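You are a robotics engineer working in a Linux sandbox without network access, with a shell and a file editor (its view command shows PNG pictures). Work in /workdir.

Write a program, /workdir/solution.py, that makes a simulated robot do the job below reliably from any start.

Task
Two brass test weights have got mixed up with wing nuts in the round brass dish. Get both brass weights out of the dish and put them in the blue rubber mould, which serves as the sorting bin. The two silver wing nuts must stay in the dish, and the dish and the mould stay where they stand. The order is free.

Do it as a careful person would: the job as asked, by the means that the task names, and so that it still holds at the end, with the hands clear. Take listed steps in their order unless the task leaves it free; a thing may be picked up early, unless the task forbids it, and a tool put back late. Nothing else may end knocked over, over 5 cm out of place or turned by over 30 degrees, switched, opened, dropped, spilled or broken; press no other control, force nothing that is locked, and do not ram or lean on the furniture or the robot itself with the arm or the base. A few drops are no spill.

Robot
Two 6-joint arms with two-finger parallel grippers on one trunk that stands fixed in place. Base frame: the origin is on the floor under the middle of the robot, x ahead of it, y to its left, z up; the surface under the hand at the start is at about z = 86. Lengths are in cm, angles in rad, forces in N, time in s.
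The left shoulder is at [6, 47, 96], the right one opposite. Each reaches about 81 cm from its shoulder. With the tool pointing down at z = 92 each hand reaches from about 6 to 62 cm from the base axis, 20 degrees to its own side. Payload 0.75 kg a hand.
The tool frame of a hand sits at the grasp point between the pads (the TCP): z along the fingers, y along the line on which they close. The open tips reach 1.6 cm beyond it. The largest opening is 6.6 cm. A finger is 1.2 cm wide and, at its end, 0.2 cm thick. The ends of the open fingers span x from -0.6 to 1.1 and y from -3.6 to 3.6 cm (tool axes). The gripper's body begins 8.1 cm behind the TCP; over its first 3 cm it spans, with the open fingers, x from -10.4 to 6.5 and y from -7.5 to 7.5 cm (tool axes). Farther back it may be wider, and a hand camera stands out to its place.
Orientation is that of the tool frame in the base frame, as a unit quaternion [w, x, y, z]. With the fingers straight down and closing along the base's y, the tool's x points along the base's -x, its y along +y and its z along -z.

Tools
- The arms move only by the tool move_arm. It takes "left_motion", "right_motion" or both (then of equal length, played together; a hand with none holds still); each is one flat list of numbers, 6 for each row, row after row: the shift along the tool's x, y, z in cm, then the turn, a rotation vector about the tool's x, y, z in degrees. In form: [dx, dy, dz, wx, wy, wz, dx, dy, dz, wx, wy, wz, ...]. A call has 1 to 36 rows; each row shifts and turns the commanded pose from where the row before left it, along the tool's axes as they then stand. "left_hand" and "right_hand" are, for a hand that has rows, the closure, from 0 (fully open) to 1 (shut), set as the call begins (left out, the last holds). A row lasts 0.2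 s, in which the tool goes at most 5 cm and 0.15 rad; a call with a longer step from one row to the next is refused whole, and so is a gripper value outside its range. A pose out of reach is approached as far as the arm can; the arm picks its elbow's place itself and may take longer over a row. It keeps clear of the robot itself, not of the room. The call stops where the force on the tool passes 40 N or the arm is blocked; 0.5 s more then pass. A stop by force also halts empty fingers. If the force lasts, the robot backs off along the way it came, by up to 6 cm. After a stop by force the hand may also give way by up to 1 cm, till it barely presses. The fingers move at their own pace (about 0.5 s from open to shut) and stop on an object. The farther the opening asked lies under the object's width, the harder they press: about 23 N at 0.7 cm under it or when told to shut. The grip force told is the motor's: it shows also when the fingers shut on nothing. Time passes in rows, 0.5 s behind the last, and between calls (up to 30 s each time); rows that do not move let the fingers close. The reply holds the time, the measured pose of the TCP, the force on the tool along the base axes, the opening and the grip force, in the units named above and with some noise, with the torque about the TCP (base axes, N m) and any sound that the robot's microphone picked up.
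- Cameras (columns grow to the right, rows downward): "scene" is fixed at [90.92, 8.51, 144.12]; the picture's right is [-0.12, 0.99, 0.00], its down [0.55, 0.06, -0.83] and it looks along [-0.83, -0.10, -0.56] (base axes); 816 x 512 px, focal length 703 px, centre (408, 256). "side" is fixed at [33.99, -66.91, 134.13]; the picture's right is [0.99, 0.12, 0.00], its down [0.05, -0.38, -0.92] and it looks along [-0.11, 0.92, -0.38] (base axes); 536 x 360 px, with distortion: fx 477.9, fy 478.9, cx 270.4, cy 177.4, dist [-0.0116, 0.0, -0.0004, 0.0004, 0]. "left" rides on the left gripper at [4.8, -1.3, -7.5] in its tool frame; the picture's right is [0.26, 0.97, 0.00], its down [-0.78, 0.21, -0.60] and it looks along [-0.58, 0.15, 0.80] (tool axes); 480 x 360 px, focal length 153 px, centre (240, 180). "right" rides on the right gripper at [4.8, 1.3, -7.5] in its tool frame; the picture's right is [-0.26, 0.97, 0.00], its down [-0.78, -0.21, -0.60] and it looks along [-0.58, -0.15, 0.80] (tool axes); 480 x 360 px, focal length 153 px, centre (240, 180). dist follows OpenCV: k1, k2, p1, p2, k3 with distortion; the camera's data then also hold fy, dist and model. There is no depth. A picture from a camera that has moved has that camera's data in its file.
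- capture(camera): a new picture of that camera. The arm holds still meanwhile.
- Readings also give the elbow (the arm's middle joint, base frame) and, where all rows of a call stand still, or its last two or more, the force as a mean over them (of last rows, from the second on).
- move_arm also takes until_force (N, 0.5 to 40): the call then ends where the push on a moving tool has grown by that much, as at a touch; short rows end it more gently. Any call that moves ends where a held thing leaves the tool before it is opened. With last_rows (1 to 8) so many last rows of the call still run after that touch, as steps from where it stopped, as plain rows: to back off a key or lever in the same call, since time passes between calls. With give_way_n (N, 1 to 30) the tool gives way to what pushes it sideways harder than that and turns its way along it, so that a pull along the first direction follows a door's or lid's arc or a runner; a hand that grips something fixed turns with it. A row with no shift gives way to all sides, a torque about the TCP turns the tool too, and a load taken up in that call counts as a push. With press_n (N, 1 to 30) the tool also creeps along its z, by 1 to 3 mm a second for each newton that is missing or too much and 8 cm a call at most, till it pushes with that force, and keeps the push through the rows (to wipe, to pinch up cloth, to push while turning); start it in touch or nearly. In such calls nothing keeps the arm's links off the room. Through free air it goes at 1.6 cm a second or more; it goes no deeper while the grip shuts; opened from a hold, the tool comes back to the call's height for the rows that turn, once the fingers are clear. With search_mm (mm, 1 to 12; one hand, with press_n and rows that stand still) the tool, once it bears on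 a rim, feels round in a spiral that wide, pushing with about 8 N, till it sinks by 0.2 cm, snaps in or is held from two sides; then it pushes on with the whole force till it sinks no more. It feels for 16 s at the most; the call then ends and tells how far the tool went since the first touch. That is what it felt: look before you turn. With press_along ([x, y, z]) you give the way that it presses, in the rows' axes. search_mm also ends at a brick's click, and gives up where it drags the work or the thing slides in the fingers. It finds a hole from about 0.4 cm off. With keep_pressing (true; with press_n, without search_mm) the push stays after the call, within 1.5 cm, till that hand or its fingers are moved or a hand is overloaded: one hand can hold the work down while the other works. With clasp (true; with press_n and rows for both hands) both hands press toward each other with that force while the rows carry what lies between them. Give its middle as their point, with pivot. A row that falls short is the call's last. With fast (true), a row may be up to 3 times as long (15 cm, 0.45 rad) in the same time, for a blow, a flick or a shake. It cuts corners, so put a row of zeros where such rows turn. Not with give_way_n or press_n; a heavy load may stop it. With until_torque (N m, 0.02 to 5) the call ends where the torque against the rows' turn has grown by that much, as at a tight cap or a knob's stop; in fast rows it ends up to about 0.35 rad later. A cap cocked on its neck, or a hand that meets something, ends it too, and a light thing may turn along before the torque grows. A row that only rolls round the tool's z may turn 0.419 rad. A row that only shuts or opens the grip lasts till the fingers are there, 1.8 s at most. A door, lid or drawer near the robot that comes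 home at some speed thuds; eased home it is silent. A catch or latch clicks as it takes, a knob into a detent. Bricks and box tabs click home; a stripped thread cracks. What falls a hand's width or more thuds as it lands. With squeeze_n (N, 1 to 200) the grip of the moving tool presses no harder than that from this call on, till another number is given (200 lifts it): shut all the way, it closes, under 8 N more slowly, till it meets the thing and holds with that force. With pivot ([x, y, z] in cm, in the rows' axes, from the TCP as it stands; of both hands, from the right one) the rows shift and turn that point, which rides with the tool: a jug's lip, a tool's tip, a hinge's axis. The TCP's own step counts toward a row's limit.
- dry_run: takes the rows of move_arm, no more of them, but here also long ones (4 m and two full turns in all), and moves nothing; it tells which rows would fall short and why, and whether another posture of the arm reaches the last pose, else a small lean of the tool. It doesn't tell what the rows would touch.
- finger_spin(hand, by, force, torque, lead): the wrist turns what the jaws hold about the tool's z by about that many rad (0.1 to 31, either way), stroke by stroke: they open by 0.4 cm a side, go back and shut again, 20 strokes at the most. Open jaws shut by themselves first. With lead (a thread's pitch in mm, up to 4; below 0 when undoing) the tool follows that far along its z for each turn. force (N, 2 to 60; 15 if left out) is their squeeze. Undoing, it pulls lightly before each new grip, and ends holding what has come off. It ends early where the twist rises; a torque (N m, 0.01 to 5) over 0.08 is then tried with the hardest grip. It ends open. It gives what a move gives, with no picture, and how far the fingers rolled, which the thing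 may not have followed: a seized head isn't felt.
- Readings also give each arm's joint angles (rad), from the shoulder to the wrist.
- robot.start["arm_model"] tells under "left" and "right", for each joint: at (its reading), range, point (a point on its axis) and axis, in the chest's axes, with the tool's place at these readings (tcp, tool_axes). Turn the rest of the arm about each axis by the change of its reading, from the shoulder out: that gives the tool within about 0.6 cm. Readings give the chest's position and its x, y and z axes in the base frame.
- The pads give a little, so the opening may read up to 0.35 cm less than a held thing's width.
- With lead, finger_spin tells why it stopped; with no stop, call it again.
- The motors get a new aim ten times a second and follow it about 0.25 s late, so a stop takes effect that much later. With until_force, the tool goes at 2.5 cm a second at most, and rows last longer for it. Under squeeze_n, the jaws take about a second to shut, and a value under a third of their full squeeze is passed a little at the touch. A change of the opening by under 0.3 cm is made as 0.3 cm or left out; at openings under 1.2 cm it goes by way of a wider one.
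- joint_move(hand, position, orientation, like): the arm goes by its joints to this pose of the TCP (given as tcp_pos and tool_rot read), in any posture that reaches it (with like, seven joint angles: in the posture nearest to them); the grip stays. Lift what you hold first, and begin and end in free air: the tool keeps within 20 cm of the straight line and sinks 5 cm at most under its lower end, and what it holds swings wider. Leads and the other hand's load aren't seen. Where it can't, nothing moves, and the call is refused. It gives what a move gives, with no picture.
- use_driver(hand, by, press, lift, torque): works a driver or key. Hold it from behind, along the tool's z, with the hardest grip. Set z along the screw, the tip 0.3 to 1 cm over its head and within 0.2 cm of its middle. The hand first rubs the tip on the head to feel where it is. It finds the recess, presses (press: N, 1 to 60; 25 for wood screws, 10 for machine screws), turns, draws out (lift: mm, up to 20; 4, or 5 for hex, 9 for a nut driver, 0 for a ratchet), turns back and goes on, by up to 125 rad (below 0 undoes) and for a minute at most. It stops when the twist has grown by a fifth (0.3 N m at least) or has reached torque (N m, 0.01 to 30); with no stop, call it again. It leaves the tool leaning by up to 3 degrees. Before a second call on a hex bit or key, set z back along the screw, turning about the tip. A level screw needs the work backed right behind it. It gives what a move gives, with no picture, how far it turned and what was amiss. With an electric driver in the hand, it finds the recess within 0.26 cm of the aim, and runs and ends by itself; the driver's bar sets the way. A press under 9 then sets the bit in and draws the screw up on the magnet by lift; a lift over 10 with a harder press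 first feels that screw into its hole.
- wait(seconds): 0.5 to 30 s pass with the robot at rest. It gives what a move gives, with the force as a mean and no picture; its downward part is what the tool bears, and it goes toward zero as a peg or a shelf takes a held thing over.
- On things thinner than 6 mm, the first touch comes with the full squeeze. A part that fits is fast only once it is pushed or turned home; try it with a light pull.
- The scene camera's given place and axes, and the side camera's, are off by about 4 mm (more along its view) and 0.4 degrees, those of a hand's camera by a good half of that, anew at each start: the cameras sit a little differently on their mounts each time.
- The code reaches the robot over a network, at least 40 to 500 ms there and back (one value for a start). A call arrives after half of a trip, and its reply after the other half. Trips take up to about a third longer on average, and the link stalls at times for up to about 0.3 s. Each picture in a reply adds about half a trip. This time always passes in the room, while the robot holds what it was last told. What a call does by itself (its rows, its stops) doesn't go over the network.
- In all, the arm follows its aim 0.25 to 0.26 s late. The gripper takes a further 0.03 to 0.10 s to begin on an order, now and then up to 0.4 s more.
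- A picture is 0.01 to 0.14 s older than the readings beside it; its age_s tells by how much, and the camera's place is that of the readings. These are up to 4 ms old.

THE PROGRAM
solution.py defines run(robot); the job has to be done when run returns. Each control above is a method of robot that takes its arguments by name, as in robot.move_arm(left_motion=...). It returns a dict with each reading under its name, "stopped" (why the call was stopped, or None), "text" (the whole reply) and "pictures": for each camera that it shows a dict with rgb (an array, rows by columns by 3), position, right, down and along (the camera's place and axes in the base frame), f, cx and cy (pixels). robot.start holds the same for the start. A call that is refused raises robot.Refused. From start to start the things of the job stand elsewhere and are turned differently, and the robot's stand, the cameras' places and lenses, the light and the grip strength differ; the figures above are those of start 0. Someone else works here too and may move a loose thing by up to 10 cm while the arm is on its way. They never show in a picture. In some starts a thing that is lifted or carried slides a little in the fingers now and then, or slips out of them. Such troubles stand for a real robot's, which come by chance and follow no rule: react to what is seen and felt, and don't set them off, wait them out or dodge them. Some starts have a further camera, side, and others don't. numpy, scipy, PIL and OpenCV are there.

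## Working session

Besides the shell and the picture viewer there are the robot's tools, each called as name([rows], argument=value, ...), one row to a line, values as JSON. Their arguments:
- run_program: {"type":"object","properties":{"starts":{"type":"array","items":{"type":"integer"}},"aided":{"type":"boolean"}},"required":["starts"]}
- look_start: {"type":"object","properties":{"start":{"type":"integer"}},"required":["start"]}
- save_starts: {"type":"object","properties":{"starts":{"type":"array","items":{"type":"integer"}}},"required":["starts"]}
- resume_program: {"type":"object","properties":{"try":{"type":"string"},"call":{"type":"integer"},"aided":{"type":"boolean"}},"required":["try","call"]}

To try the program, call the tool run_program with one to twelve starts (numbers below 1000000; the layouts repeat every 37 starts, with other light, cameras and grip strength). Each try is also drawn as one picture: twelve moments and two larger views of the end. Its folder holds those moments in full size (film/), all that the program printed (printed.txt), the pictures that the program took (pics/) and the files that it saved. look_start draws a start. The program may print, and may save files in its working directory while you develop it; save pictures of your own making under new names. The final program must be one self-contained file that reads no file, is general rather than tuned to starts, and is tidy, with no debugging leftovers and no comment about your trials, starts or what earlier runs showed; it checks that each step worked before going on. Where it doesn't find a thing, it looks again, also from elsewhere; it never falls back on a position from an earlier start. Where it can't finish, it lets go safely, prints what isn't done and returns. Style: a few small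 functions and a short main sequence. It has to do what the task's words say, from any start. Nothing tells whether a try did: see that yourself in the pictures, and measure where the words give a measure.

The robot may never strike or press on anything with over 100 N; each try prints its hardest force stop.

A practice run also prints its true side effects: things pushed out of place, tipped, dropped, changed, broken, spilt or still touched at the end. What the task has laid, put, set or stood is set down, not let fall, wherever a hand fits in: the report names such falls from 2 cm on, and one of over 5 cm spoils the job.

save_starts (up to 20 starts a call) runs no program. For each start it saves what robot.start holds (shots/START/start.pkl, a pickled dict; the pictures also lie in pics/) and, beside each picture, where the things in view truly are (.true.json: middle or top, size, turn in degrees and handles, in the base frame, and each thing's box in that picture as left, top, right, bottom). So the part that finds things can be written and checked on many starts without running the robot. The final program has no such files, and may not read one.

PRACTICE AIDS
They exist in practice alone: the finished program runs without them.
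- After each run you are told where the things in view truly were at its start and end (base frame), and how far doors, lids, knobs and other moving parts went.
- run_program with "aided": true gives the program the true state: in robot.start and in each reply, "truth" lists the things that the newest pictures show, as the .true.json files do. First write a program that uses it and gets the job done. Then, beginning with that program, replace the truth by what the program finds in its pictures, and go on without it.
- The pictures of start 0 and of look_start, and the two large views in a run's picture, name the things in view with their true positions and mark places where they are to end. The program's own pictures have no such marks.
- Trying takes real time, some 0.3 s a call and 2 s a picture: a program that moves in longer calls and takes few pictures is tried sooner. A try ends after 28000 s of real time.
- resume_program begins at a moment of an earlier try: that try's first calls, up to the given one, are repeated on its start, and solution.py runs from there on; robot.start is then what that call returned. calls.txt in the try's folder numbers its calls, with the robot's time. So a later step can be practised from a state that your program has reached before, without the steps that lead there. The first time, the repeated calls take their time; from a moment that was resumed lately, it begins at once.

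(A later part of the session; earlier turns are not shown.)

```bash
cd /workdir; sed -n 520,940p dev/main.py
```

```text
    _, shift, score = align(view, outline, grid(*[(-0.2, 0, 0.2)] * 3), np.r_[RIGID, 0.3, 0.3, 0.3], 4, 1)
    return shift if score > 0.6 else np.zeros(3)


# ---------------------------------------------------------------- moving

class Chain:
    """The joints of an arm, from its model."""

    def __init__(self, model, chest):
        self.used = np.any(model["axis"], axis=1)
        self.at, self.axes, self.points = (np.array(model[key], float)[self.used] for key in ("at", "axis", "point"))
        self.chest, self.tcp = np.array(chest, float), np.array(model["tcp"], float)
        self.tool = Rotation.from_matrix(np.transpose(model["tool_axes"])).as_matrix()

    def forward(self, angles):
        """The tool's position and rotation, and how they change with each joint."""
        rot, shift, axes, points = np.eye(3), self.chest, [], []
        for axis, point, turn in zip(unit(self.axes), self.points, angles - self.at):
            axes.append(rot @ axis)
            points.append(rot @ point + shift)
            step = cv2.Rodrigues(axes[-1] * turn)[0]
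            rot, shift = step @ rot, step @ (shift - points[-1]) + points[-1]
        pos = rot @ self.tcp + shift
        return pos, rot @ self.tool, np.c_[np.cross(axes, pos - np.array(points)), axes].T

    def inverse(self, pos, rot, angles):
        for _ in range(8):
            at, facing, slopes = self.forward(angles)
            step = np.linalg.lstsq(slopes, np.r_[pos - at, turn_between(facing, rot)], rcond=1e-4)[0]
            angles = angles + step / max(abs(step).max() / 0.15, 1)
        return angles


class Arm:
    """One arm. Its poses are true ones: the readings, corrected by the level from its last picture."""

    def __init__(self, robot, name):
        self.robot, self.name, self.reply = robot, name, robot.start
        self.chain = Chain(robot.start["arm_model"][name], robot.start["chest position"])
        self.shoulder = self.chain.chest + self.chain.points[1]
        self.camera = np.array([5.3, 1.3 if name == "right" else -1.3, -8.1])
        self.level, self.holding, self.aim, self.parked = np.zeros(3), None, None, False
        self.command, self.leads = self.reading(), LEADS
        self.mount = mount_error(View(robot.start["pictures"][name]), *self.reading(), self.width)

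    @property
    def width(self):
        return self.reply[f"{self.name}_gripper_width"]

    def reading(self):
        rot = Rotation.from_quat(np.roll(self.reply[f"{self.name}_tool_rot"], -1)).as_matrix()
        return np.array(self.reply[f"{self.name}_tcp_pos"], float), rot

    def angles(self):
        return self.chain.inverse(*self.reading(), np.array(self.reply[f"{self.name}_joint angles"])[self.chain.used])

    def pose(self):
        pos, rot = self.reading()
        return pos + self.level[0] * UP, tilt_of(self.level) @ rot

    def as_read(self, pos, rot):
        return pos - self.level[0] * UP, tilt_of(self.level).T @ rot

    def bearing(self, point):
        return np.arctan2(point[1] - self.shoulder[1], point[0] - self.shoulder[0])

    def wrist(self, pos, rot):
        """Where the wrist is for a pose as read, from the shoulder."""
        return pos - HAND_LENGTH * rot[..., 2] - self.shoulder

    def stretch(self, pos, rot):
        return np.linalg.norm(self.wrist(*self.as_read(pos, rot)), axis=-1)

    def bend(self, pos, rot):
        """By what angle the hand points below the forearm. A wrist that goes straight flips over."""
        wrist, hand = self.wrist(pos, rot), rot[..., 2]
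        forearm = np.arcsin(unit(wrist)[..., 2]) - np.arccos(np.minimum(np.linalg.norm(wrist, axis=-1) / ARM_LENGTH, 1))
        return forearm - np.arctan2(hand[..., 2], dot(hand, unit(wrist * [1, 1, 0])))

    def easy_rotation(self, pos, yaw, most):
        """The steepest rotation, up to the most pitch, with which the arm reaches a place easily."""
        pitches = np.arange(0.15, most, 0.05)
        return tool_rotation(yaw, pitches[self.stretch(pos, tool_rotation(yaw, pitches)) < EASY_STRETCH].min(initial=most))

    def within_reach(self, pos, rot, limit):
        wrist = self.wrist(pos, rot)
        beyond = np.linalg.norm(wrist[:2]) - np.sqrt(limit ** 2 - wrist[2] ** 2)
        return pos - max(beyond, 0) * unit(wrist * [1, 1, 0])

    def view(self):
        view = View(self.robot.capture(camera=self.name)["pictures"][self.name])
        pos, rot = self.reading()
        view.eye, view.pivot, view.slack = view.eye + rot @ self.mount, pos, np.array([0.4, 0.04, 0.04])
        for finger in finger_points(self.width, FINGER[:, 0]):
            view = view.without(view.cover(pos + finger @ rot.T), 3)
        return view.levelled(self.level)

    def send(self, rows, **options):
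        """Play rows and tell whether they ran out. A stretched arm's own friction can read as a push and stop it."""
        self.reply = self.robot.move_arm(**{f"{self.name}_motion": np.ravel(rows).tolist()}, **options)
        stopped = self.reply["stopped"]
        if stopped:
            self.command = self.reading()
            dbg("    STOP", self.stretch(*self.pose()), stopped, self.reply[f"{self.name}_wrist_force"], self.reply["clock"])  # DBG
        if self.holding and self.width < 0.35:
            self.holding = None
            raise Setback("the weight slipped out")
        if stopped and self.stretch(*self.pose()) < EASY_STRETCH - 1:
            raise Setback(f"the {self.name} arm stopped: {stopped}")
        return not stopped

    def rows_to(self, pos, rot):
        """Rows that take the commanded pose there."""
        start, frame = self.command
        shift, turn = pos - start, turn_between(frame, rot)
        count = int(max(np.linalg.norm(shift) / 4.8, np.linalg.norm(turn) / 0.145)) + 1
        frames = Rotation.from_rotvec(np.arange(count)[:, None] * turn / count).as_matrix() @ frame
        self.command = pos, rot
        return np.c_[shift @ frames, np.degrees(turn @ frames)] / count

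    def glide(self, pos, rot, step):
        """Go straight to a pose as read. Each joint is commanded ahead by what its friction holds it back."""
        start, frame = self.reading()
        turn = turn_between(frame, rot)
        count = int(max(np.linalg.norm(pos - start) / step, np.linalg.norm(turn) / 0.1)) + 1
        limit = max(EASY_STRETCH, np.linalg.norm(self.wrist(start, frame)), np.linalg.norm(self.wrist(pos, rot)))
        angles = since = self.angles()
        lead, way, rows = self.chain.inverse(*self.command, angles) - angles, np.zeros(6), []
        for share in np.arange(1, count + 1) / count:
            place, facing = start + share * (pos - start), cv2.Rodrigues(share * turn)[0] @ frame
            angles = self.chain.inverse(self.within_reach(place, facing, limit), facing, angles)
            moving = abs(angles - since) > 0.002
            way, since = np.where(moving, np.sign(angles - since), way), np.where(moving, angles, since)
            load = np.r_[1, max(apart(self.wrist(place, facing), np.zeros(2)) / 52, 0.4), np.ones(4)]
            lead = np.select([way < 0, way > 0], load * self.leads, np.clip(lead, *load * self.leads))
            rows.extend(self.rows_to(*self.chain.forward(angles + lead)[:2]))
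        self.parked = False
        if all(self.send(rows[first:first + 36]) for first in range(0, len(rows), 36)):
            learned = self.leads + (angles - self.angles()) * (0.4 * abs(way) + 0.2 * np.array([-way, way]))
            self.leads = np.clip(learned, LEADS - LEAD_RANGE, LEADS + LEAD_RANGE)
        MOVES.append((self.name, pos - start, self.reading()[0] - pos, way, angles - self.angles(), self.leads, self.reply["clock"]))  # DBG

    def go(self, pos, rot, step, tolerance, limit=EASY_STRETCH):
        """Glide till the tool is as near to a pose as it reaches, three times at most; tell whether it is."""
        pos, rot = self.as_read(pos, rot)
        pos, leads = self.within_reach(pos, rot, limit), self.leads
        for tries in range(4):
            at, facing = self.reading()
            there = np.linalg.norm(pos - at) < tolerance
            if tries and step < 1: dbg("      err", at - pos)  # DBG
            if tries == 2 and at[2] > pos[2] + tolerance + 0.45:
                self.leads = leads
                raise Setback(f"the {self.name} hand is blocked on its way down")
            if tries == 3 or there and np.linalg.norm(turn_between(facing, rot)) < 0.02 + tolerance / 10:
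                return there
            self.glide(pos, rot, step)

    def rise(self, z):
        if self.pose()[0][2] < Dish.rim + 2:
            self.withdraw()
        pos, rot = self.pose()
        if pos[2] < z and not self.go(vec(*pos[:2], z), rot, 1.0, 1.0) and self.pose()[0][2] < z - 1.5:
            raise Setback(f"the {self.name} arm cannot rise")

    def safe_height(self, rot):
        """An empty hand crosses over everything. A weight is carried low, just over the rims."""
        if not self.holding:
            return HIGH
        return max(Dish.rim + 1.5 - (self.holding.hull() @ rot[2]).min(), TALLEST + 0.5 - self.camera @ rot[2])

    def travel(self, pos, rot):
        """Cross to above a pose."""
        height = max(self.safe_height(rot), self.safe_height(self.pose()[1]))
        if apart(pos, self.pose()[0]) > 5 or np.linalg.norm(turn_between(self.pose()[1], rot)) > 0.4:
            self.rise(height)
            if not self.go(vec(*pos[:2], max(pos[2], height)), rot, 2.0 if self.holding else 3.0, 2.0):
                raise Setback(f"the {self.name} arm is held up")

    def approach(self, pos, rot, height):
        """Come to a height over a pose. The higher that is, the more the tool may swing out to ease the arm's stretch."""
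        over, hinge = pos + height * (UP if self.holding else way_out(rot)), np.cross(heading(self.bearing(pos)), UP)
        swings = Rotation.from_rotvec(np.outer(np.linspace(0, 0.03 * height, 12), hinge)).as_matrix() @ rot
        swing = swings[np.maximum(self.stretch(over, swings), EASY_STRETCH).argmin()]
        self.aim = pos, rot
        self.go(over, swing, 0.9, 0.22 + 0.1 * height, FULL_STRETCH)
        dbg(f"    at +{height}: {self.pose()[0]} stretch {self.stretch(*self.pose()):.2f} t {self.reply['clock']}")  # DBG

    def withdraw(self):
        try:
            self.approach(*self.pose(), HOVER)
        finally:
            self.aim = None

    def grip(self, width):
        self.holding = None
        self.send(np.zeros((3, 6)), **{f"{self.name}_hand": float(np.clip(1 - width / FULL_OPENING, 0, 1))})

    def park(self):
        """Take the hand out of the way. A wrist that has flipped over is brought back to its first posture."""
        if self.parked or self.holding:
            return
        place = vec(24, 0.7 * self.shoulder[1], 108)
        rot = tool_rotation(self.bearing(place), 0.0)
        self.rise(HIGH)
        with suppress(Setback):
            self.go(place, rot, 3.0, 2.0)
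        if abs(self.angles()[3]) > np.pi / 2:
            self.reply = self.robot.joint_move(hand=self.name, position=place.tolist(),
                                               orientation=np.roll(Rotation.from_matrix(rot).as_quat(), 1).tolist(),
                                               like=list(self.robot.start[f"{self.name}_joint angles"]))
            self.command, self.leads = self.reading(), LEADS
        self.parked = apart(self.pose()[0], place) < 5


# ---------------------------------------------------------------- planning

class Scene:
    """What has been seen: vessels, weights, nuts, and for each cell of the bench how high things may reach there."""
    cells = vec(*np.mgrid[10:91, -60:61], BENCH)

    def __init__(self):
        self.vessels, self.weights, self.failed_poses = {}, {}, []
        self.nuts, self.first_headings, self.nuts_in_view = {}, {}, 0
        self.dish_home = None  # where the dish stood before a finger first went into it
        self.bare, self.tops = np.zeros(self.cells.shape[:2], bool), np.full(self.cells.shape[:2], TALLEST)
        self.clutter = self.tops.copy()  # the tops of what has been there all along

    def cell(self, points):
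        index = np.clip(np.round(points[..., :2] - self.cells[0, 0, :2]), 0, np.array(self.bare.shape) - 1).astype(int)
        return index[..., 0], index[..., 1]

    def vessel_at(self, point):
        return next((vessel for vessel in self.vessels.values() if vessel.outside(point) < 0), None)

    def floor_at(self, point):
        vessel = self.vessel_at(point)
        return vessel.floor if vessel else BENCH

    def missing(self):
        return [name for name in SIZES if name not in self.weights]

    def unsorted(self):
        return [weight for weight in self.weights.values() if not isinstance(self.vessel_at(weight.middle), Mould)]

    def turned_nuts(self):
        return [nut for nut in self.nuts.values() if abs(nut.axis @ self.first_headings[nut.name]) < np.cos(0.44)]

    def dish_shifted(self):
        return self.dish_home is not None and apart(self.dish_home, self.vessels[Dish].middle) > 1.8

    def update(self, vessel):
        """Take a vessel's new pose; what was in it goes along."""
        old = self.vessels.get(type(vessel), vessel)
        for things in (self.weights, self.nuts):
            things.update({t.name: t.moved(vessel.middle - old.middle) for t in things.values() if old.outside(t.middle) < 0})
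        self.vessels[type(vessel)] = vessel

    def hidden(self, view):
        return np.any([view.cover(vessel.hull()) for vessel in self.vessels.values()], 0)

    def only(self, view, vessel):
        """The view cut down to the inside of a vessel or, for None, to the open bench."""
        return view.without(~view.cover(vessel.contour(vessel.rim, vessel.wall + 0.15)) if vessel else self.hidden(view), 1)

    def wood(self, view):
        seeds = [vessel.contour(BENCH, -gap) for vessel in self.vessels.values() for gap in (2, 4, 6)]
        return find_bench(self.only(view, None), np.concatenate(seeds + [self.cells[self.bare][::10]]))

    def chart(self, view):
        """Lower the tops wherever the view looks past them onto the bench or a vessel."""
        wood = self.wood(view)
        for height in range(0, 14, 2):
            low = wood | self.hidden(view) if BENCH + height > Dish.rim else wood
            low = ndimage.binary_erosion(ndimage.binary_closing(low, iterations=2), iterations=3)
            self.tops = np.minimum(self.tops, np.where(view.shows(low, self.cells + height * UP), BENCH + height, TALLEST))
        self.clutter = np.minimum(self.clutter, self.tops)

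    def chart_anew(self, views):
        """Chart the bench from the fixed cameras. Nothing stands on the vessels or before the bench's edge."""
        on_vessel = np.any([vessel.outside(self.cells) < 1.5 for vessel in self.vessels.values()], 0)
        self.bare = np.any([view.shows(self.wood(view), self.cells) for view in views], 0)
        bench = cv2.fillConvexPoly(np.zeros(self.bare.shape), cv2.convexHull(cv2.findNonZero(np.uint8(self.bare | on_vessel))), 1)
        self.tops = np.select([on_vessel, (np.cumsum(bench, 0) < 4) & bench.any(0)], [Dish.rim, BENCH], TALLEST)
        for view in views:
            self.chart(view)

    def note_nuts(self, view):
        """Each nut in view is taken for the known one next to it. A hidden one stays where it was last seen."""
        def shifts(names):
            return sum(apart(nut.middle, self.nuts[name].middle) if name in self.nuts else 3 for name, nut in zip(names, found))

        found = find_nuts(self.only(view, self.vessels[Dish]), self.vessels[Dish])
        for name, nut in zip(min(NUTS, NUTS[::-1], key=shifts), found):
            self.nuts[name] = replace(nut, name=name)
            self.first_headings.setdefault(name, nut.axis)
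        self.nuts_in_view = len(found)

    def uncovered(self, view, vessel):
        """The view of a vessel's inside or of the bench, without the weights that are known."""
        view = self.only(view, vessel)
        for weight in self.weights.values():
            view = view.without(view.cover(weight.hull()))
        return view

    def look_into(self, view, vessel, names):
        """Note those of the named weights that a view shows in a vessel."""
        places = disc(vessel.middle, 6, 0.33)
        places = places[vessel.outside(places) < -vessel.wall - 0.9]
        self.weights.update((w.name, w) for w in find_weights(self.uncovered(view, vessel), names, places, vessel.floor))

    def recount(self, view, vessel):
        """Find the weights in a vessel anew. One that is hidden from this view stays where it was last seen."""
        before = [self.weights.pop(w.name) for w in list(self.weights.values()) if vessel.outside(w.middle) < 0]
        self.look_into(view, vessel, [weight.name for weight in before])
        self.look_into(view, vessel, self.missing())
        for old in before:
            replaced = any(w.name == old.name or apart(w.middle, old.middle) < 1.5 for w in self.weights.values())
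            if not replaced and self.uncovered(view, vessel).shows(1, old.hull()).mean() < 0.7:
                self.weights[old.name] = old

    def strays(self, view, near, reach):
        """What looks like a missing weight on the bench near a point, with no clutter in the line of sight."""
        view, places = self.uncovered(view, None), vec(*disc(near, reach, 0.33).T, BENCH + 1.2)
        places = places[view.shows(view.masks["brass"] & ~self.wood(view), places)]
        sight = at_height(places[:, None], view.eye, np.arange(BENCH + 1, TALLEST))
        clear = (ndimage.maximum_filter(self.clutter, 4)[self.cell(sight)] < np.maximum(sight[..., 2], Dish.rim) + 0.5).all(1)
        on_bench = ndimage.binary_dilation(self.bare, iterations=6)[self.cell(places)]
        return find_weights(view, self.missing(), places[clear & on_bench, :2], BENCH)

    def wall_gap(self, points, camera, target):
        """The least gap from each set of points, and from each camera's housing, to the floor and the vessels' walls."""
        z = points[..., 2]
        gaps = [z - self.floor_at(target) + 0.4]
        for vessel in self.vessels.values():
            outside, beside = vessel.outside(points), abs(vessel.outside(camera) + vessel.wall / 2) - vessel.wall / 2
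            gaps.append(np.maximum(-outside - vessel.wall if vessel.outside(target) < 0 else outside, z - vessel.rim))
            gaps.append(np.maximum(beside, camera[..., 2] - vessel.rim) - 1.1 + 0 * z)
        return np.min(gaps, axis=(0, 2))

    def risk(self, arm, pos, rot, span, play, thing, goal=None):
        """What speaks against each tool pose at a thing, or with it at a goal: tight gaps, the arm's posture, past failures."""
        pos, rot, load = pos[:, None], rot[:, None], [] if goal is None else [thing.hull()]
        fingers = pos + turned(rot, opened(FINGER_BACKS, span + play))
        sweep = [pos + turned(rot, opened(PADS, span + share * play)) for share in (0, 0.5, 1)]
        body, camera = pos + turned(rot, HAND_BODY), pos + turned(rot, arm.camera)
        gap = self.wall_gap(np.concatenate([fingers, body] + load, 1), camera, goal if load else thing.middle)
        lower, upper = np.concatenate([fingers] + sweep + load, 1), np.concatenate([fingers[:, 8::9], body, camera - UP], 1)
        tall = np.clip(ndimage.maximum_filter(self.tops, 3)[self.cell(upper)] - np.maximum(upper[..., 2], BENCH + 6), 0, 2).sum(1)
        stretch, bend = arm.stretch(pos, rot)[:, 0], arm.bend(pos, rot)[:, 0]
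        cost = (10 * excess(0.8, gap) + 60 * excess(-0.1, gap) + 2 * np.log1p(tall)
                + 0.25 * excess(stretch, 56.5) + 8 * excess(stretch, 58.2) + 1000 * excess(0.4, bend))
        self.info = f"gap {gap[0]:.2f} tall {tall[0]:.1f} stretch {stretch[0]:.1f} bend {bend[0]:.2f} pos {pos[0, 0]}"  # DBG
        for other in (*self.weights.values(), *self.nuts.values()):
            if other.name != thing.name and apart(other.middle, pos).min() < 8:
                near = other.gap(lower).min(1)
                cost += 10 * excess(0.8, near) + 80 * excess(0.35 if isinstance(other, Nut) else 0, near)
                if near[0] < 0.8: self.info = self.info.replace("pos", f"{other.name} {near[0]:.2f} pos")  # DBG
        for place, facing in self.failed_poses:
            cost += 5 * (apart(pos[:, 0], place) < 2) * np.exp(-((rot - facing) ** 2).sum((1, 2, 3)) / 0.3)
        return cost

    def handover_spot(self, arms):
        """A bare place on the bench that both arms reach well, or None."""
        room = ndimage.distance_transform_edt(self.bare)
        gap = np.min([vessel.outside(self.cells) for vessel in self.vessels.values()], 0)
        reach = np.max([apart(self.cells, arm.shoulder) for arm in arms], 0)
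        cost = 0.04 * excess(reach, 58) + 0.3 * excess(9, room) + 0.3 * excess(7, gap)
        cost[room < 3.5] = np.inf
        dbg(f"    handover {self.cells.reshape(-1, 3)[cost.argmin()]} cost {cost.min():.1f} room {room.ravel()[cost.argmin()]:.1f} gap {gap.ravel()[cost.argmin()]:.1f}")  # DBG
        return self.cells.reshape(-1, 3)[cost.argmin()] if np.isfinite(cost.min()) else None


# A grasp: yaw from the arm's bearing, pitch, play of the opening, depth of the fingertips, place across them, roll.
GRASP = [(-1.9, 1.9), (-0.6, 1.0), (0.6, 1.7), (0.55, 2.1), (-0.5, 1.35), (-0.6, 0.6)]
KNOB_GRASP = GRASP[:3] + [(-1, -1)] + GRASP[4:]  # a depth below zero stands for the knob
# A set-down: yaw, pitch, play, height over the floor, x and y from the mould's middle.
SET_DOWN = [(-1.6, 1.6), (-0.6, 1.0), (0.6, 1.2), (0.2, 3.5), (-4.5, 4.5), (-4.5, 4.5)]
# A pinch on a nut's wing: yaw, pitch, opening, roll, and by its sign which wing.
PINCH = [(-1.9, 1.9), (-0.6, 1.0), (1.6, 3.2), (-0.15, 0.15), (-1, 1)]


def optimise(cost, limits, near=None):
    """The least cost within the limits, or near a point, and where it lies; each round varies the best points so far."""
    random, (low, high) = np.random.default_rng(0), np.transpose(limits)
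    if near is not None:
        low, high = np.clip([near - 0.12 * (high - low), near + 0.12 * (high - low)], low, high)
    points = random.uniform(low, high, (2000, len(low)))
    for _ in range(28 if near is None else 12):
        best = points[np.argsort(cost(points))[:20]]
        parents, one, other = random.choice(best, (3, 400))
        jumps = 0.5 * (high - low) * 0.02 ** random.random((400, 1)) * random.normal(size=parents.shape)
        children = parents + (one - other) * random.random((400, 1)) + jumps * (random.random(parents.shape) < 0.3)
        points = np.r_[best, np.clip(children, low, high)]
    return cost(points[:1])[0], points[0]


def cheapest(plans):
    return min(plans, key=lambda plan: plan[0])


def weight_of_width(width):
    """The weight that a grip of this width holds, across or by its ends, with nothing else between the pads; or None."""
    return next((name for name, (radius, _, height) in SIZES.items()
                 for size in (2 * radius, height) if -0.25 < width - size < 0.03), None)


def grasp_pose(arm, weight, grasp):
    """The tool's position and rotation, and the weight's width between the fingers."""
    yaw, pitch, _, depth, across, roll = grasp.T[:len(GRASP)]
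    rot = tool_rotation(arm.bearing(weight.middle) + yaw, pitch, 0 if weight.upright else roll)
    _, body, height = SIZES[weight.name]
    if np.all(depth < 0):
        return weight.middle + (height - body / 2) * UP - turned(rot, vec(across, 0, FINGERTIP - 0.8)), rot, 2 * KNOB
    reach = rot[..., 1] @ (weight.hull() - weight.middle).T
    top, tips = body / 2 if weight.upright else 0.3, vec(across, -(reach.max(-1) + reach.min(-1)) / 2, FINGERTIP)
    return weight.middle + (top - depth)[..., None] * way_out(rot) - turned(rot, tips), rot, np.ptp(reach, axis=-1)


def set_down_pose(scene, arm, held, spot, set_down):
    """The tool's position and rotation that put a held weight at a spot on the bench or, for None, in the mould."""
```

```bash
cd /workdir; sed -n 940,1360p dev/main.py
```

```text
    """The tool's position and rotation that put a held weight at a spot on the bench or, for None, in the mould."""
    yaw, pitch, _, drop, x, y = set_down.T
    middle = scene.vessels[Mould].middle if spot is None else spot
    rot = tool_rotation(arm.bearing(middle) + yaw, pitch)
    hull = held.moved(0, rot).hull()
    foot = vec(hull[..., 0].mean(-1), hull[..., 1].mean(-1), hull[..., 2].min(-1))
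    return middle + vec(x * (spot is None), y * (spot is None), drop) - foot, rot


def set_down_cost(scene, arm, held, span, spot, set_downs):
    yaw, pitch, play, drop, x, y = set_downs.T
    pos, rot = set_down_pose(scene, arm, held, spot, set_downs)
    weight = held.moved(pos, rot)
    lean = np.arccos(np.clip(weight.axis[:, 2], -1, 1))
    others = [w.middle for w in scene.weights.values() if w.name != held.name and w not in scene.unsorted()]
    crowding = 0 if spot is not None else 4 - apart(others[0], weight.middle) if others else 2.3 - np.hypot(x, y)
    return (scene.risk(arm, pos, rot, span, play, weight, scene.vessels[Mould].middle if spot is None else spot)
            + 0.2 * yaw ** 2 + (pitch / 0.6) ** 2 - 2 * (play - 1.2) + 1.5 * drop + 8 * excess(drop, 1.2)
            + (np.minimum(lean, abs(lean - np.pi / 2) + 0.1) / 0.2) ** 2 + excess(crowding, 0))


def trip_cost(scene, arm, weight, spot, trips):
    """The cost of each grasp together with its set-down. A lying weight is best taken across, else by its ends."""
    grasps, set_downs = np.hsplit(trips, [len(GRASP)])
    yaw, pitch, play, depth, across, roll = grasps.T
    pos, rot, span = grasp_pose(arm, weight, grasps)
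    radius, body, _ = SIZES[weight.name]
    endwise = (rot[..., 1] @ weight.axis) ** 2
    deepest, narrow = (body - 0.45, 1) if weight.upright else (radius - 0.15, 0.15 + endwise)
    shallow = np.where(depth < 0, 7, 2.5 * (deepest - depth) ** 2 + 15 * excess(1.1, depth))
    cost = (scene.risk(arm, pos, rot, span, play, weight) + 0.2 * yaw ** 2 + (pitch / 0.6) ** 2 + (roll / 0.3) ** 2
            + 2 * (1.7 - play) ** 2 + 20 * excess(1.0, play) + shallow
            + 30 * narrow * (across - 0.4) ** 2 + 100 * endwise * (1 - endwise) + 3 * endwise)
    scene.info1 = scene.info  # DBG
    return cost + set_down_cost(scene, arm, weight.in_hand(pos, rot), span, spot, set_downs)


def plan_trip(scene, arm, weight, spot, near=None):
    """The best trip and its cost. Where room or reach is short, a standing weight is taken by its knob."""
    cost, trip = cheapest(optimise(lambda trips: trip_cost(scene, arm, weight, spot, trips), grasp + SET_DOWN, near)
                          for grasp in ([GRASP, KNOB_GRASP] if weight.upright else [GRASP]))
    if cost < 60: dbg(f"    trip {arm.name} to {spot} cost {cost:.1f}: {np.degrees(trip[[0, 1, 5]]).round()} {trip[2:5]} {scene.info1} -> {np.degrees(trip[6:8]).round()} {trip[8:]} {scene.info}")  # DBG
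    return cost, trip


def plan_set_down(scene, arm, spot, near=None):
    cost, way = optimise(lambda ways: set_down_cost(scene, arm, arm.holding, arm.width + 0.1, spot, ways), SET_DOWN, near)
    dbg(f"    set down {arm.name} at {spot} cost {cost:.1f}: {np.degrees(way[:2]).round()} {way[2:]} {scene.info}")  # DBG
    return cost, way


def plan_route(scene, arms, weight):
    """The arm, its trip and, where the weight is better taken anew from the bench, the spot for that."""
    routes = [(*plan_trip(scene, arm, weight, None), arm, None) for arm in arms]
    spot = scene.handover_spot(arms) if cheapest(routes)[0] > 10 else None
    if spot is not None and apart(spot, weight.middle) > 5:
        for arm in arms:
            cost, trip = plan_trip(scene, arm, weight, spot)
            if cost < HOPELESS:
                held = weight.in_hand(*grasp_pose(arm, weight, trip)[:2])
                landed = held.moved(*set_down_pose(scene, arm, held, spot, trip[len(GRASP):])).resting(BENCH)
                routes.append((cost + 6 + min(plan_trip(scene, other, landed, None)[0] for other in arms), trip, arm, spot))
    cost, trip, arm, spot = cheapest(routes)
    dbg("    ROUTE", arm.name, spot, [round(float(r[0]), 1) for r in routes])  # DBG
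    if cost > HOPELESS:
        raise Setback(f"no arm can bring the {weight.name} weight to the mould")
    return arm, trip, spot


def pinch_pose(arm, nut, pinch):
    yaw, pitch, _, roll, wing = pinch.T
    rot = tool_rotation(arm.bearing(nut.middle) + yaw, pitch, roll)
    return nut.middle + 1.35 * np.sign(wing)[..., None] * nut.axis - rot @ TIPS, rot


def pinch_cost(scene, arm, nut, pinches):
    """Shutting fingers turn a wing their own way, unless it stands too far across them."""
    yaw, pitch, opening, roll, _ = pinches.T
    pos, rot = pinch_pose(arm, nut, pinches)
    turn, rest = (np.arcsin(abs(rot[..., 1] @ unit(axis))) for axis in (nut.axis, scene.first_headings[nut.name]))
    return (scene.risk(arm, pos, rot, opening, 0, replace(nut, name="wing")) + 0.2 * yaw ** 2 + (pitch / 0.6) ** 2
            + (roll / 0.2) ** 2 + (3.2 - opening) ** 2 + 15 * rest + 300 * excess(turn, 0.6))


def plan_pinch(scene, arms, nut):
    """The arm and the pinch that turn a nut back toward its first heading."""
    cost, pinch, arm = cheapest((*optimise(lambda pinches: pinch_cost(scene, arm, nut, pinches), PINCH), arm) for arm in arms)
    pinch_cost(scene, arm, nut, pinch[None]); dbg(f"    PINCH {nut.middle} {nut.axis} {arm.name} cost {cost:.1f} {pinch} {scene.info}")  # DBG
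    if cost > HOPELESS / 3:
        raise Setback("no arm can turn the wing nut back")
    return arm, pinch


# ---------------------------------------------------------------- the job

class Job:
    def __init__(self, robot):
        self.robot, self.scene = robot, Scene()
        self.arms = [Arm(robot, name) for name in HANDS]
        self.cameras = [name for name in robot.start["pictures"] if name not in HANDS]
        self.clue = None  # where a weight was last seen or held

    def holder(self):
        return next((arm for arm in self.arms if arm.holding), None)

    def nearest_arm(self, point):
        return min(self.arms, key=lambda arm: apart(arm.shoulder, point))

    def take_turn(self, arm):
        for other in self.arms:
            if other is not arm:
                other.park()

    def fixed_views(self):
        self.take_turn(None)
        return [View(self.robot.capture(camera=name)["pictures"][name]) for name in self.cameras]

    def overlook(self, arm, point, side):
        """Bring the hand's camera to where it looks down on the point, from the given side."""
        self.take_turn(arm)
        if arm.width < FULL_OPENING - 0.5:
            arm.rise(BENCH + 9)
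            arm.grip(FULL_OPENING)
        yaw = arm.bearing(point) + side
        pos = vec(*point[:2], TALLEST - 1 if self.scene.vessel_at(point) else HIGH - 1) - 4 * heading(yaw)
        rot = arm.easy_rotation(pos, yaw, 0.5)
        arm.travel(pos, rot)
        arm.go(pos, rot, 1.5, 1.0)

    def views_of_bench(self, fixed):
        """The fixed views, then as many from the hands as are asked for."""
        yield from fixed
        for y in () if self.holder() else (0, -14, 14):
            point = WORK_MIDDLE + [0, y, 0]
            self.overlook(self.nearest_arm(point), point, 0)
            yield self.nearest_arm(point).view()

    def survey(self):
        """Find the dish and the mould, and chart the bench round them."""
        fixed = self.fixed_views()
        for kind in (Dish, Mould):
            anywhere = kind(np.r_[WORK_MIDDLE[:2], kind.turns[0]])
            found = (find_vessel(view, anywhere, WORK_RADIUS)[0] for view in self.views_of_bench(fixed))
            vessel = next(filter(None, found), self.scene.vessels.get(kind))
            if not vessel:
                raise Setback(f"the {kind.name} is not in sight")
            self.scene.update(vessel)
        self.scene.chart_anew(fixed)
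        if self.clue is None:
            self.clue = self.scene.vessels[Dish].middle

    def look(self, arm, point, reach):
        """A hand picture, levelled against the vessel next to a point, and that vessel if it is seen within the reach."""
        known = min(self.scene.vessels.values(), key=lambda vessel: vessel.outside(point))
        vessel, view = None, arm.view()
        if view.eye[2] > known.rim + 2.5:
            vessel, view = find_vessel(view, known, reach)
        if vessel:
            self.scene.update(vessel)
            arm.level = view.level
        LOG.append((known.name, {k: v for k, v in view.__dict__.items() if k in ("rgb", "f", "centre", "eye", "axes", "pivot", "level")}, arm.name, arm.pose(), arm.width, [v.pose for v in self.scene.vessels.values()]))  # DBG
        return view, vessel

    def inspect(self, arm, point, side=0.0):
        """Look for the missing weights at a point. What is seen off to the side is looked at again from above."""
        scene = self.scene
        for _ in range(3):
            expected = scene.vessel_at(point)
            point = expected.middle if expected else point
            dbg(f"  inspect {expected and expected.name} {point} {arm.name} {side} missing {scene.missing()}")  # DBG
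            self.overlook(arm, point, side)
            view, vessel = self.look(arm, point, 13)
            if expected and not vessel:
                return
            if expected and apart(vessel.middle, point) > 3:
                point = vessel.middle
                continue
            if expected:
                scene.chart(view)
                if isinstance(vessel, Dish):
                    scene.note_nuts(view)
                scene.recount(view, vessel)
            for weight in scene.strays(view, point, 14)[:1]:
                if expected or apart(weight.middle, point) > 2.5:
                    point = weight.middle
                    break
                scene.weights[weight.name] = weight
            else:
                return

    def search(self):
        """Look for the missing weights with all cameras; from other sides too, unless there is other work to do first."""
        scene = self.scene
        for side in np.roll(SIDES, len(scene.failed_poses)):
            points = sorted((vessel.middle for vessel in scene.vessels.values()), key=lambda point: apart(point, self.clue))
            self.visit(points if scene.vessel_at(self.clue) else [self.clue] + points, side)
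            for view in self.fixed_views() if scene.missing() else ():
                for vessel, levelled in [find_vessel(view, known, 3.5) for known in scene.vessels.values()]:
                    if vessel:
                        scene.update(vessel)
                        scene.look_into(levelled, vessel, scene.missing())
                self.visit([weight.middle for weight in scene.strays(view, WORK_MIDDLE, WORK_RADIUS)], side)
            if scene.unsorted():
                break

    def visit(self, points, side):
        for point in points:
            if self.scene.missing():
                self.inspect(self.nearest_arm(point), point, side)

    def follow(self, arm, weight, first):
        """The weight in a new hand picture."""
        scene, inside = self.scene, self.scene.vessel_at(weight.middle)
        view, vessel = self.look(arm, weight.middle, 3.5)
        if first and vessel and isinstance(inside, Dish):
            scene.note_nuts(view)
        expected = scene.weights[weight.name]
        view = scene.only(view, scene.vessel_at(expected.middle))
        if not first and view.shows(1, expected.hull()).mean() < 0.6:
            dbg("      hidden")  # DBG
            return expected
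        seen = track_weight(view, expected, 1.6 if first and not inside else 0.6, 0.1 if vessel else 0.3, 0.02 if weight.upright else 0.1)
        if seen.score < GOOD_MATCH - 0.1 or first and inside and not vessel:
            raise Setback(f"the {weight.name} weight is no longer where it was")
        scene.weights[weight.name] = seen
        return seen

    def come_down(self, arm, weight, trip, spot):
        """Bring the open fingers round a weight in steps, with a look after each; give the weight and trip as they then are."""
        arm.travel(*grasp_pose(arm, weight, trip)[:2])
        for height in DESCENT + (0.0,):
            pos, rot, span = grasp_pose(arm, weight, trip)
            if height > 1 and abs(arm.width - span - trip[2]) > 0.3:
                arm.grip(span + trip[2])
            if np.linalg.norm(arm.pose()[0] - pos) > 0.25:
                arm.approach(pos, rot, height)
                weight = self.follow(arm, weight, height == HOVER)
            if height == HOVER:
                trip = plan_trip(self.scene, arm, weight, spot, trip)[1]
                if self.scene.dish_home is None and isinstance(self.scene.vessel_at(weight.middle), Dish):
                    self.scene.dish_home = self.scene.vessels[Dish].middle
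        return weight, trip

    def pick(self, arm, weight, trip, spot):
        """Grip a weight and lift it."""
        self.take_turn(arm)
        self.clue = weight.middle
        weight, trip = self.come_down(arm, weight, trip, spot)
        pos, _, span = grasp_pose(arm, weight, trip)
        opening, miss, held = arm.width, arm.pose()[0] - pos, weight.in_hand(*arm.pose())
        dbg(f"    miss {miss}")  # DBG
        if apart(miss, np.zeros(2)) > 0.6 or miss[2] > max(trip[3] - 0.4, 0.35):
            raise Setback("the fingers did not get round the weight")
        arm.grip(0)
        dbg(f"    gripped {arm.width} span {span:.2f} held {held.middle} {held.axis}")  # DBG
        by_knob = trip[3] < 0 and KNOB < arm.width < 4 * KNOB
        held.name = weight.name if by_knob else weight_of_width(arm.width)
        if not held.name or abs(arm.width - span + 0.1) > 0.55 and not by_knob:
            arm.grip(opening)
            raise Setback("the grip missed the weight")
        self.scene.weights = {name: w for name, w in self.scene.weights.items() if name not in (weight.name, held.name)}
        arm.holding = held.moved(vec(0, -held.hull()[:, 1].max() / 2 - held.hull()[:, 1].min() / 2, 0))
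        arm.withdraw()

    def check_hold(self, arm, view):
        """See how the weight sits in the fingers."""
        seen = track_weight(view, arm.holding.moved(*arm.pose()), 0.4, 0.3, 0.15)
        if seen.score > GOOD_MATCH:
            arm.holding = seen.in_hand(*arm.pose())
        dbg(f"    hold {arm.holding.middle} {arm.holding.axis} width {arm.width}")  # DBG

    def put(self, arm, spot):
        """Lower the held weight in steps to a spot on the bench or, for None, into the mould, and let go."""
        scene = self.scene
        self.take_turn(arm)
        cost, way = plan_set_down(scene, arm, spot)
        if spot is None and cost > HOPELESS / 2:
            spot = scene.handover_spot(self.arms)
            cost, way = plan_set_down(scene, arm, spot)
        if cost > HOPELESS:
            raise Setback("there is no place to set the weight down")
        arm.travel(*set_down_pose(scene, arm, arm.holding, spot, way))
        for height in DESCENT:
            arm.approach(*set_down_pose(scene, arm, arm.holding, spot, way), height)
            view, vessel = self.look(arm, scene.vessels[Mould].middle if spot is None else spot, 3.5) if height else (arm.view(), True)
            if spot is None and not vessel and height > 1:
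                raise Setback("the mould is no longer where it was")
            self.check_hold(arm, view)
            if height > 1:
                way = plan_set_down(scene, arm, spot, way)[1]
        weight = arm.holding.moved(*arm.pose())
        fall = weight.hull()[:, 2].min() - scene.floor_at(weight.middle)
        dbg(f"    release at {weight.middle} {weight.axis} fall {fall:.2f}")  # DBG
        if fall > way[3] + 1.0 or spot is None and scene.vessels[Mould].outside(weight.middle) > -1.2:
            raise Setback("the weight did not get down to its place")
        arm.grip(arm.width + 0.1 + way[2])
        arm.withdraw()
        if spot is None:
            scene.weights[weight.name] = weight.resting(Mould.floor)
        self.clue = weight.middle
        self.inspect(arm, weight.middle)

    def sort_weights(self):
        """Carry weights till none is found outside the mould."""
        for _ in range(ATTEMPTS):
            arm, spot = self.holder(), None
            if not arm:
                self.search()
                if not self.scene.unsorted():
                    return
                weight = max(self.scene.unsorted(), key=lambda w: (not self.scene.vessel_at(w.middle), w.score))
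                dbg(f"TRIP {weight.name} {weight.middle} {weight.axis}")  # DBG
                arm, trip, spot = plan_route(self.scene, self.arms, weight)
                self.pick(arm, weight, trip, spot)
            self.put(arm, spot)

    def turn_back(self, nut):
        """Come down on a wing of a nut in steps and pinch it, without lifting the nut."""
        arm, pinch = plan_pinch(self.scene, self.arms, nut)
        self.take_turn(arm)
        arm.travel(*pinch_pose(arm, nut, pinch))
        arm.grip(pinch[2])
        for height in DESCENT:
            arm.approach(*pinch_pose(arm, nut, pinch), height)
            view, dish = self.look(arm, nut.middle, 3.5)
            if dish:
                self.scene.note_nuts(view)
            seen = self.scene.nuts[nut.name]
            if apart(seen.middle, nut.middle) > 2.5 or abs(seen.axis @ nut.axis) < 0.9 or height == HOVER and not dish:
                raise Setback("the wing nut is no longer where it was")
            nut = replace(nut, middle=seen.middle)
        arm.grip(0)
        dbg(f"    pinched {arm.width}")  # DBG
        arm.grip(pinch[2])
        arm.withdraw()

    def slide_back(self, arm):
        """Push the dish back to where it stood, with shut fingers against the nearer side of its rim."""
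        home, middle = self.scene.dish_home, self.scene.vessels[Dish].middle
        way, yaw = unit(home - middle), arm.bearing(middle)
        rim = (Dish.rim - Dish.floor - 1.5) * UP - np.copysign(Dish.corner, way @ heading(yaw)) * way
        start, end = middle + rim - 2.4 * way, home + rim - 0.8 * way
        dbg(f"    SLIDE {middle} to {home}")  # DBG
        arm.grip(0)
        for tips in (start + HOVER * UP, start, end, end - way):
            rot = arm.easy_rotation(tips, yaw, 0.9)
            arm.go(tips - rot @ TIPS, rot, 0.6, 0.5)
        arm.withdraw()

    def check_dish(self):
        """Look till the dish and both nuts are seen lying as they did; put right what was knocked on the way."""
        scene = self.scene
        arm = self.nearest_arm(scene.vessels[Dish].middle)
        for side in 3 * SIDES:
            self.inspect(arm, scene.vessels[Dish].middle, side)
            if scene.dish_shifted():
                self.slide_back(arm)
            elif scene.turned_nuts():
                self.turn_back(scene.turned_nuts()[0])
            elif scene.nuts_in_view == len(NUTS):
                return

    def back_off(self):
        """Lift the hands clear and forget what may have changed."""
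        for arm in self.arms:
            if arm.aim:
                self.scene.failed_poses.append(arm.aim)
            if not arm.parked:
                self.clue, arm.aim = arm.pose()[0], None
                with suppress(Setback):
                    arm.rise(arm.safe_height(arm.pose()[1]))
        for weight in () if self.holder() else self.scene.unsorted():
            del self.scene.weights[weight.name]

    def let_go(self, arm):
        """Stand a weight that can't be brought home on the bench, or else lower it where it is till it rests."""
        with suppress(Setback):
            self.put(arm, self.scene.handover_spot(self.arms))
        if arm.holding:
            pos, rot = arm.pose()
            drop = arm.holding.moved(pos, rot).hull()[:, 2].min() - self.scene.floor_at(pos)
            with suppress(Setback):
                arm.go(pos - drop * UP, rot, 0.5, 0.5)
            arm.grip(arm.width + 1.0)

    def finish(self):
        with suppress(Setback):
            if self.holder():
                self.let_go(self.holder())
        for arm in self.arms:
            with suppress(Setback):
                arm.park()
        left = self.scene.missing() + [weight.name for weight in self.scene.unsorted()]
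        print(f"Not seen in the mould: the {' and the '.join(left)} weight." if left else "Both weights are in the mould.")
        if self.scene.turned_nuts() or self.scene.nuts_in_view < len(NUTS):
            print("Not seen lying in the dish as before: a wing nut.")
        if self.scene.dish_shifted():
            print("Not back where it stood: the dish.")


def run(robot):
    job = Job(robot)
    for _ in range(ATTEMPTS):
        try:
            job.survey()
            job.sort_weights()
            job.check_dish()
            break
        except (Setback, robot.Refused) as setback:
            print(f"Looking again: {setback}.")
            dbg("SETBACK", setback)  # DBG
            job.back_off()
    job.finish()


_run = run  # DBG
def run(robot):  # DBG
    try: _run(robot)  # DBG
    finally: pickle.dump((LOG, MOVES), open("log.pkl", "wb")); open("dbg.txt", "w").write("\n".join(TEXT) + "\n")  # DBG
```

```bash
cd /workdir; grep -n "PINCH\|pinched\|SETBACK\|nut \[" runs/029_start60/dbg.txt | tail -50; ls runs/029_start60
```

```text
5:      found [0.88, 0.88] one nut [ 36.92 -12.85  87.25] [-0.97  0.24 -0.  ]
6:      found [0.69] other nut [ 41.36 -18.46  87.25] [ 1.   -0.07 -0.  ]
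16:      found [0.51, 0.51] one nut [ 36.55 -13.06  87.25] [ 0.95 -0.3   0.  ]
17:      found [0.46] other nut [ 41.16 -18.42  87.25] [ 1.   -0.01 -0.  ]
38:SETBACK the weight slipped out
43:      found [0.71, 0.71] one nut [ 41.68 -18.07  87.25] [-1.    0.06  0.  ]
44:      found [0.49] other nut [ 36.5  -11.22  87.25] [0.47 0.88 0.  ]
54:      found [0.63, 0.63] one nut [ 41.03 -17.88  87.24] [-1.   -0.02  0.  ]
76:SETBACK the weight slipped out
81:      found [0.75, 0.75] one nut [ 41.41 -18.4   87.25] [-1.    0.09  0.  ]
82:      found [0.48] other nut [ 36.21 -11.64  87.25] [-0.47 -0.88 -0.  ]
92:      found [0.65, 0.65] one nut [ 35.57 -11.29  87.25] [-0.47 -0.88 -0.  ]
149:      found [0.89, 0.89] one nut [ 35.98 -11.33  87.25] [-0.47 -0.88  0.  ]
150:      found [0.73] other nut [ 41.14 -18.22  87.25] [ 1.   -0.04  0.  ]
157:SETBACK the small weight is no longer where it was
164:      found [0.75, 0.75] one nut [ 36.26 -11.12  87.25] [ 0.47  0.88 -0.  ]
165:      found [0.55] other nut [ 41.35 -17.85  87.26] [ 1.   -0.08  0.  ]
174:      found [0.89, 0.89] one nut [ 36.52 -11.6   87.26] [-0.46 -0.89 -0.  ]
224:      found [0.66, 0.66] one nut [ 41.43 -18.08  87.25] [ 0.97 -0.23  0.  ]
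225:      found [0.6] other nut [ 36.24 -11.2   87.25] [0.47 0.88 0.  ]
226:    PINCH [ 36.24 -11.2   87.25] [0.47 0.88 0.  ] right cost 26.8 [0.85 0.76 3.2  0.15 0.99] gap 0.12 tall 0.0 stretch 42.5 bend 0.69 one nut 0.33 pos [ 37.21 -10.79  88.67]
230:      found [0.77, 0.77] one nut [ 36.19 -11.63  87.26] [0.49 0.87 0.  ]
234:      found [0.58, 0.58] one nut [ 36.06 -11.5   87.27] [-0.58 -0.82  0.  ]
239:    pinched 0.18
244:      found [0.8, 0.8] one nut [ 40.59 -17.22  87.25] [ 1.   -0.06 -0.  ]
245:      found [0.46] other nut [ 35.97 -10.68  87.25] [ 0.22 -0.98  0.  ]
246:    PINCH [ 35.97 -10.68  87.25] [ 0.22 -0.98  0.  ] right cost 10.0 [ 1.54  0.46  3.2  -0.15  0.25] gap 0.79 tall 0.0 stretch 45.2 bend 1.04 one nut 0.47 pos [ 36.37 -12.41  88.85]
250:      found [0.64, 0.64] one nut [ 36.02 -11.45  87.25] [-0.13  0.99  0.  ]
254:      found [0.61, 0.61] one nut [ 36.14 -11.58  87.25] [ 0.13 -0.99 -0.  ]
258:      found [0.55, 0.55] one nut [ 40.49 -17.94  87.26] [ 1.   -0.07 -0.  ]
259:      found [0.49] other nut [ 36.08 -11.58  87.26] [ 0.15 -0.99 -0.  ]
262:    pinched 0.18
267:      found [0.92, 0.92] one nut [ 34.99 -11.15  87.25] [ 0.76 -0.65  0.  ]
268:      found [0.57] other nut [ 40.3  -16.71  87.25] [ 1.    0.01 -0.  ]
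279:      found [0.96, 0.96] one nut [ 36.41 -13.13  87.25] [-0.77  0.64 -0.  ]
280:      found [0.42] other nut [ 41.78 -18.72  87.25] [ 1.   -0.04  0.  ]
281:    PINCH [ 36.41 -13.13  87.25] [-0.77  0.64 -0.  ] right cost 1.4 [-1.08 -0.2   3.2   0.02 -0.16] gap 0.78 tall 0.0 stretch 49.3 bend 1.31 one nut 0.48 pos [ 38.14 -14.18  88.74]
285:      found [1.06, 1.06] one nut [ 36.34 -13.16  87.25] [-0.77  0.64 -0.  ]
286:      found [0.64] other nut [ 41.84 -19.02  87.25] [-1.    0.05 -0.  ]
290:      found [1.09, 1.09] one nut [ 36.25 -13.25  87.25] [ 0.77 -0.64 -0.  ]
291:      found [0.35] other nut [ 41.88 -19.08  87.26] [ 1. -0. -0.]
295:      found [1.1, 1.1] one nut [ 36.25 -13.28  87.25] [ 0.77 -0.64 -0.  ]
299:      found [1.1, 1.1] one nut [ 36.24 -13.3   87.24] [ 0.77 -0.64 -0.  ]
300:    pinched 0.18
305:      found [0.9, 0.9] one nut [ 35.81 -13.78  87.25] [-0.97  0.23 -0.  ]
306:      found [0.83] other nut [ 41.69 -19.06  87.25] [ 1.   -0.02 -0.  ]
calls.txt
dbg.txt
film
film.png
log.pkl
pics
printed.txt
solution.py
```

```bash
cd /workdir; cat dev/rep.py; cat dev/ed.py; python3 dev/rep.py 029; which pyflakes flake8 ruff pylint black 2>/dev/null; python3 -c "import pyflakes" ; python3 --version
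```

```text
import sys,glob,re
pat=re.compile(r'ROUTE|SETBACK|STOP|release|gripped|inspect' if '-v' in sys.argv else r'SETBACK|STOP')
for d in sorted(glob.glob(f'/workdir/runs/{sys.argv[1]}_start*'),key=lambda s:int(s.split('start')[1])):
    try: L=open(d+'/dbg.txt').read().split('\n')
    except Exception: print(d,'no dbg');continue
    print(d.split('/')[-1],'trips',sum(l.startswith('TRIP') for l in L),'inspects',sum('inspect' in l for l in L),'falls',[l.split()[-1] for l in L if 'release' in l],'routes',[l.split('[')[-1][:-1] for l in L if 'ROUTE' in l][:5])
    for l in L:
        if pat.search(l): print('    ',l.strip()[:170])
class Ed:
    def __init__(s,f='/workdir/dev/main.py'): s.f=f; s.s=open(f).read()
    def rep(s,a,b):
        assert s.s.count(a)==1,(s.s.count(a),a)
        s.s=s.s.replace(a,b)
    def between(s,a,b,new):
        assert s.s.count(a)==1,(s.s.count(a),a)
        i=s.s.index(a);j=s.s.index(b,i) if b else len(s.s)
        s.s=s.s[:i]+new+s.s[j:]
    def save(s):
        open(s.f,'w').write(s.s); compile(s.s,s.f,'exec'); open('/workdir/solution.py','w').write(s.s)
029_start38 trips 3 inspects 6 falls ['0.23', '0.88', '1.14'] routes ['21.3, 12.0, 31.3, 11.0', '4.1, 12.3', '14.8, 14.5, 28.0, 17.0']
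029_start42 trips 2 inspects 4 falls ['0.17', '1.34'] routes ['10.7, 10.7, 22.0, 16.8', '11.9, 10.9, 25.0, 14.0']
029_start43 trips 3 inspects 6 falls ['0.09', '0.93'] routes ['27.3, 8.6', '36.3, 4.6', '92.6, 9.3']
     STOP 49.0916159691939 stopped in row 8 (right hand): the held thing left the tool; the commanded pose is now the measured one [5.3, 2.3, 0.9] 63.5
     SETBACK the weight slipped out
029_start46 trips 3 inspects 5 falls ['0.59', '0.09'] routes ['20.2, 6.5', '16.7, 10.3, 31.0, 17.2', '15.9, 10.5, 31.0, 16.3']
     SETBACK the large weight is no longer where it was
029_start48 trips 5 inspects 8 falls ['0.25', '0.59', '0.36', '0.93'] routes ['24.5, 11.2, 33.1, 10.6', '3.3, 8.5', '33.6, 9.1', '37.8, 13.6, 48.8, 12.9', '4.7, 10.3']
     SETBACK the small weight is no longer where it was
029_start49 trips 4 inspects 6 falls ['0.89', '0.15', '1.18'] routes ['24.3, 15.9, 36.7, 19.6', '31.6, 14.8, 45.9, 15.4', '38.7, 24.8, 51.7, 20.0', '7.1, 16.5']
     SETBACK the small weight is no longer where it was
029_start56 trips 3 inspects 5 falls ['1.09', '0.37', '1.26'] routes ['26.6, 15.8, 37.7, 17.9', '39.3, 17.4, 53.8, 17.0', '8.3, 18.3']
029_start60 trips 5 inspects 11 falls ['0.37', '1.11'] routes ['15.3, 4.4', '19.0, 8.3', '55.4, 5.3', '17.6, 3.4', '21.6, 5.6']
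     STOP 50.98115004040587 stopped in row 4 (right hand): the held thing left the tool; the commanded pose is now the measured one [1.7, 2.2, 1.1] 30.7
     SETBACK the weight slipped out
     STOP 49.4240423577154 stopped in row 7 (right hand): the held thing left the tool; the commanded pose is now the measured one [4.7, 6.7, 3.0] 67.6
     SETBACK the weight slipped out
     SETBACK the small weight is no longer where it was
029_start64 trips 2 inspects 4 falls ['-0.04', '0.94'] routes ['84.6, 8.0', '106.0, 5.3']
029_start67 trips 3 inspects 5 falls ['0.35', '0.39', '0.43'] routes ['19.3, 10.2, 27.7, 12.2', '25.2, 10.1, 33.6, 9.5', '2.2, 12.2']
029_start72 trips 2 inspects 4 falls ['0.17', '0.87'] routes ['452.2, 10.1, 13.4', '561.0, 5.0']
029_start87 trips 2 inspects 5 falls ['0.70', '1.44'] routes ['690.3, 8.0', '802.0, 5.8']
Python 3.13.15Traceback (most recent call last):
  File "<string>", line 1, in <module>
    import pyflakes
ModuleNotFoundError: No module named 'pyflakes'
```

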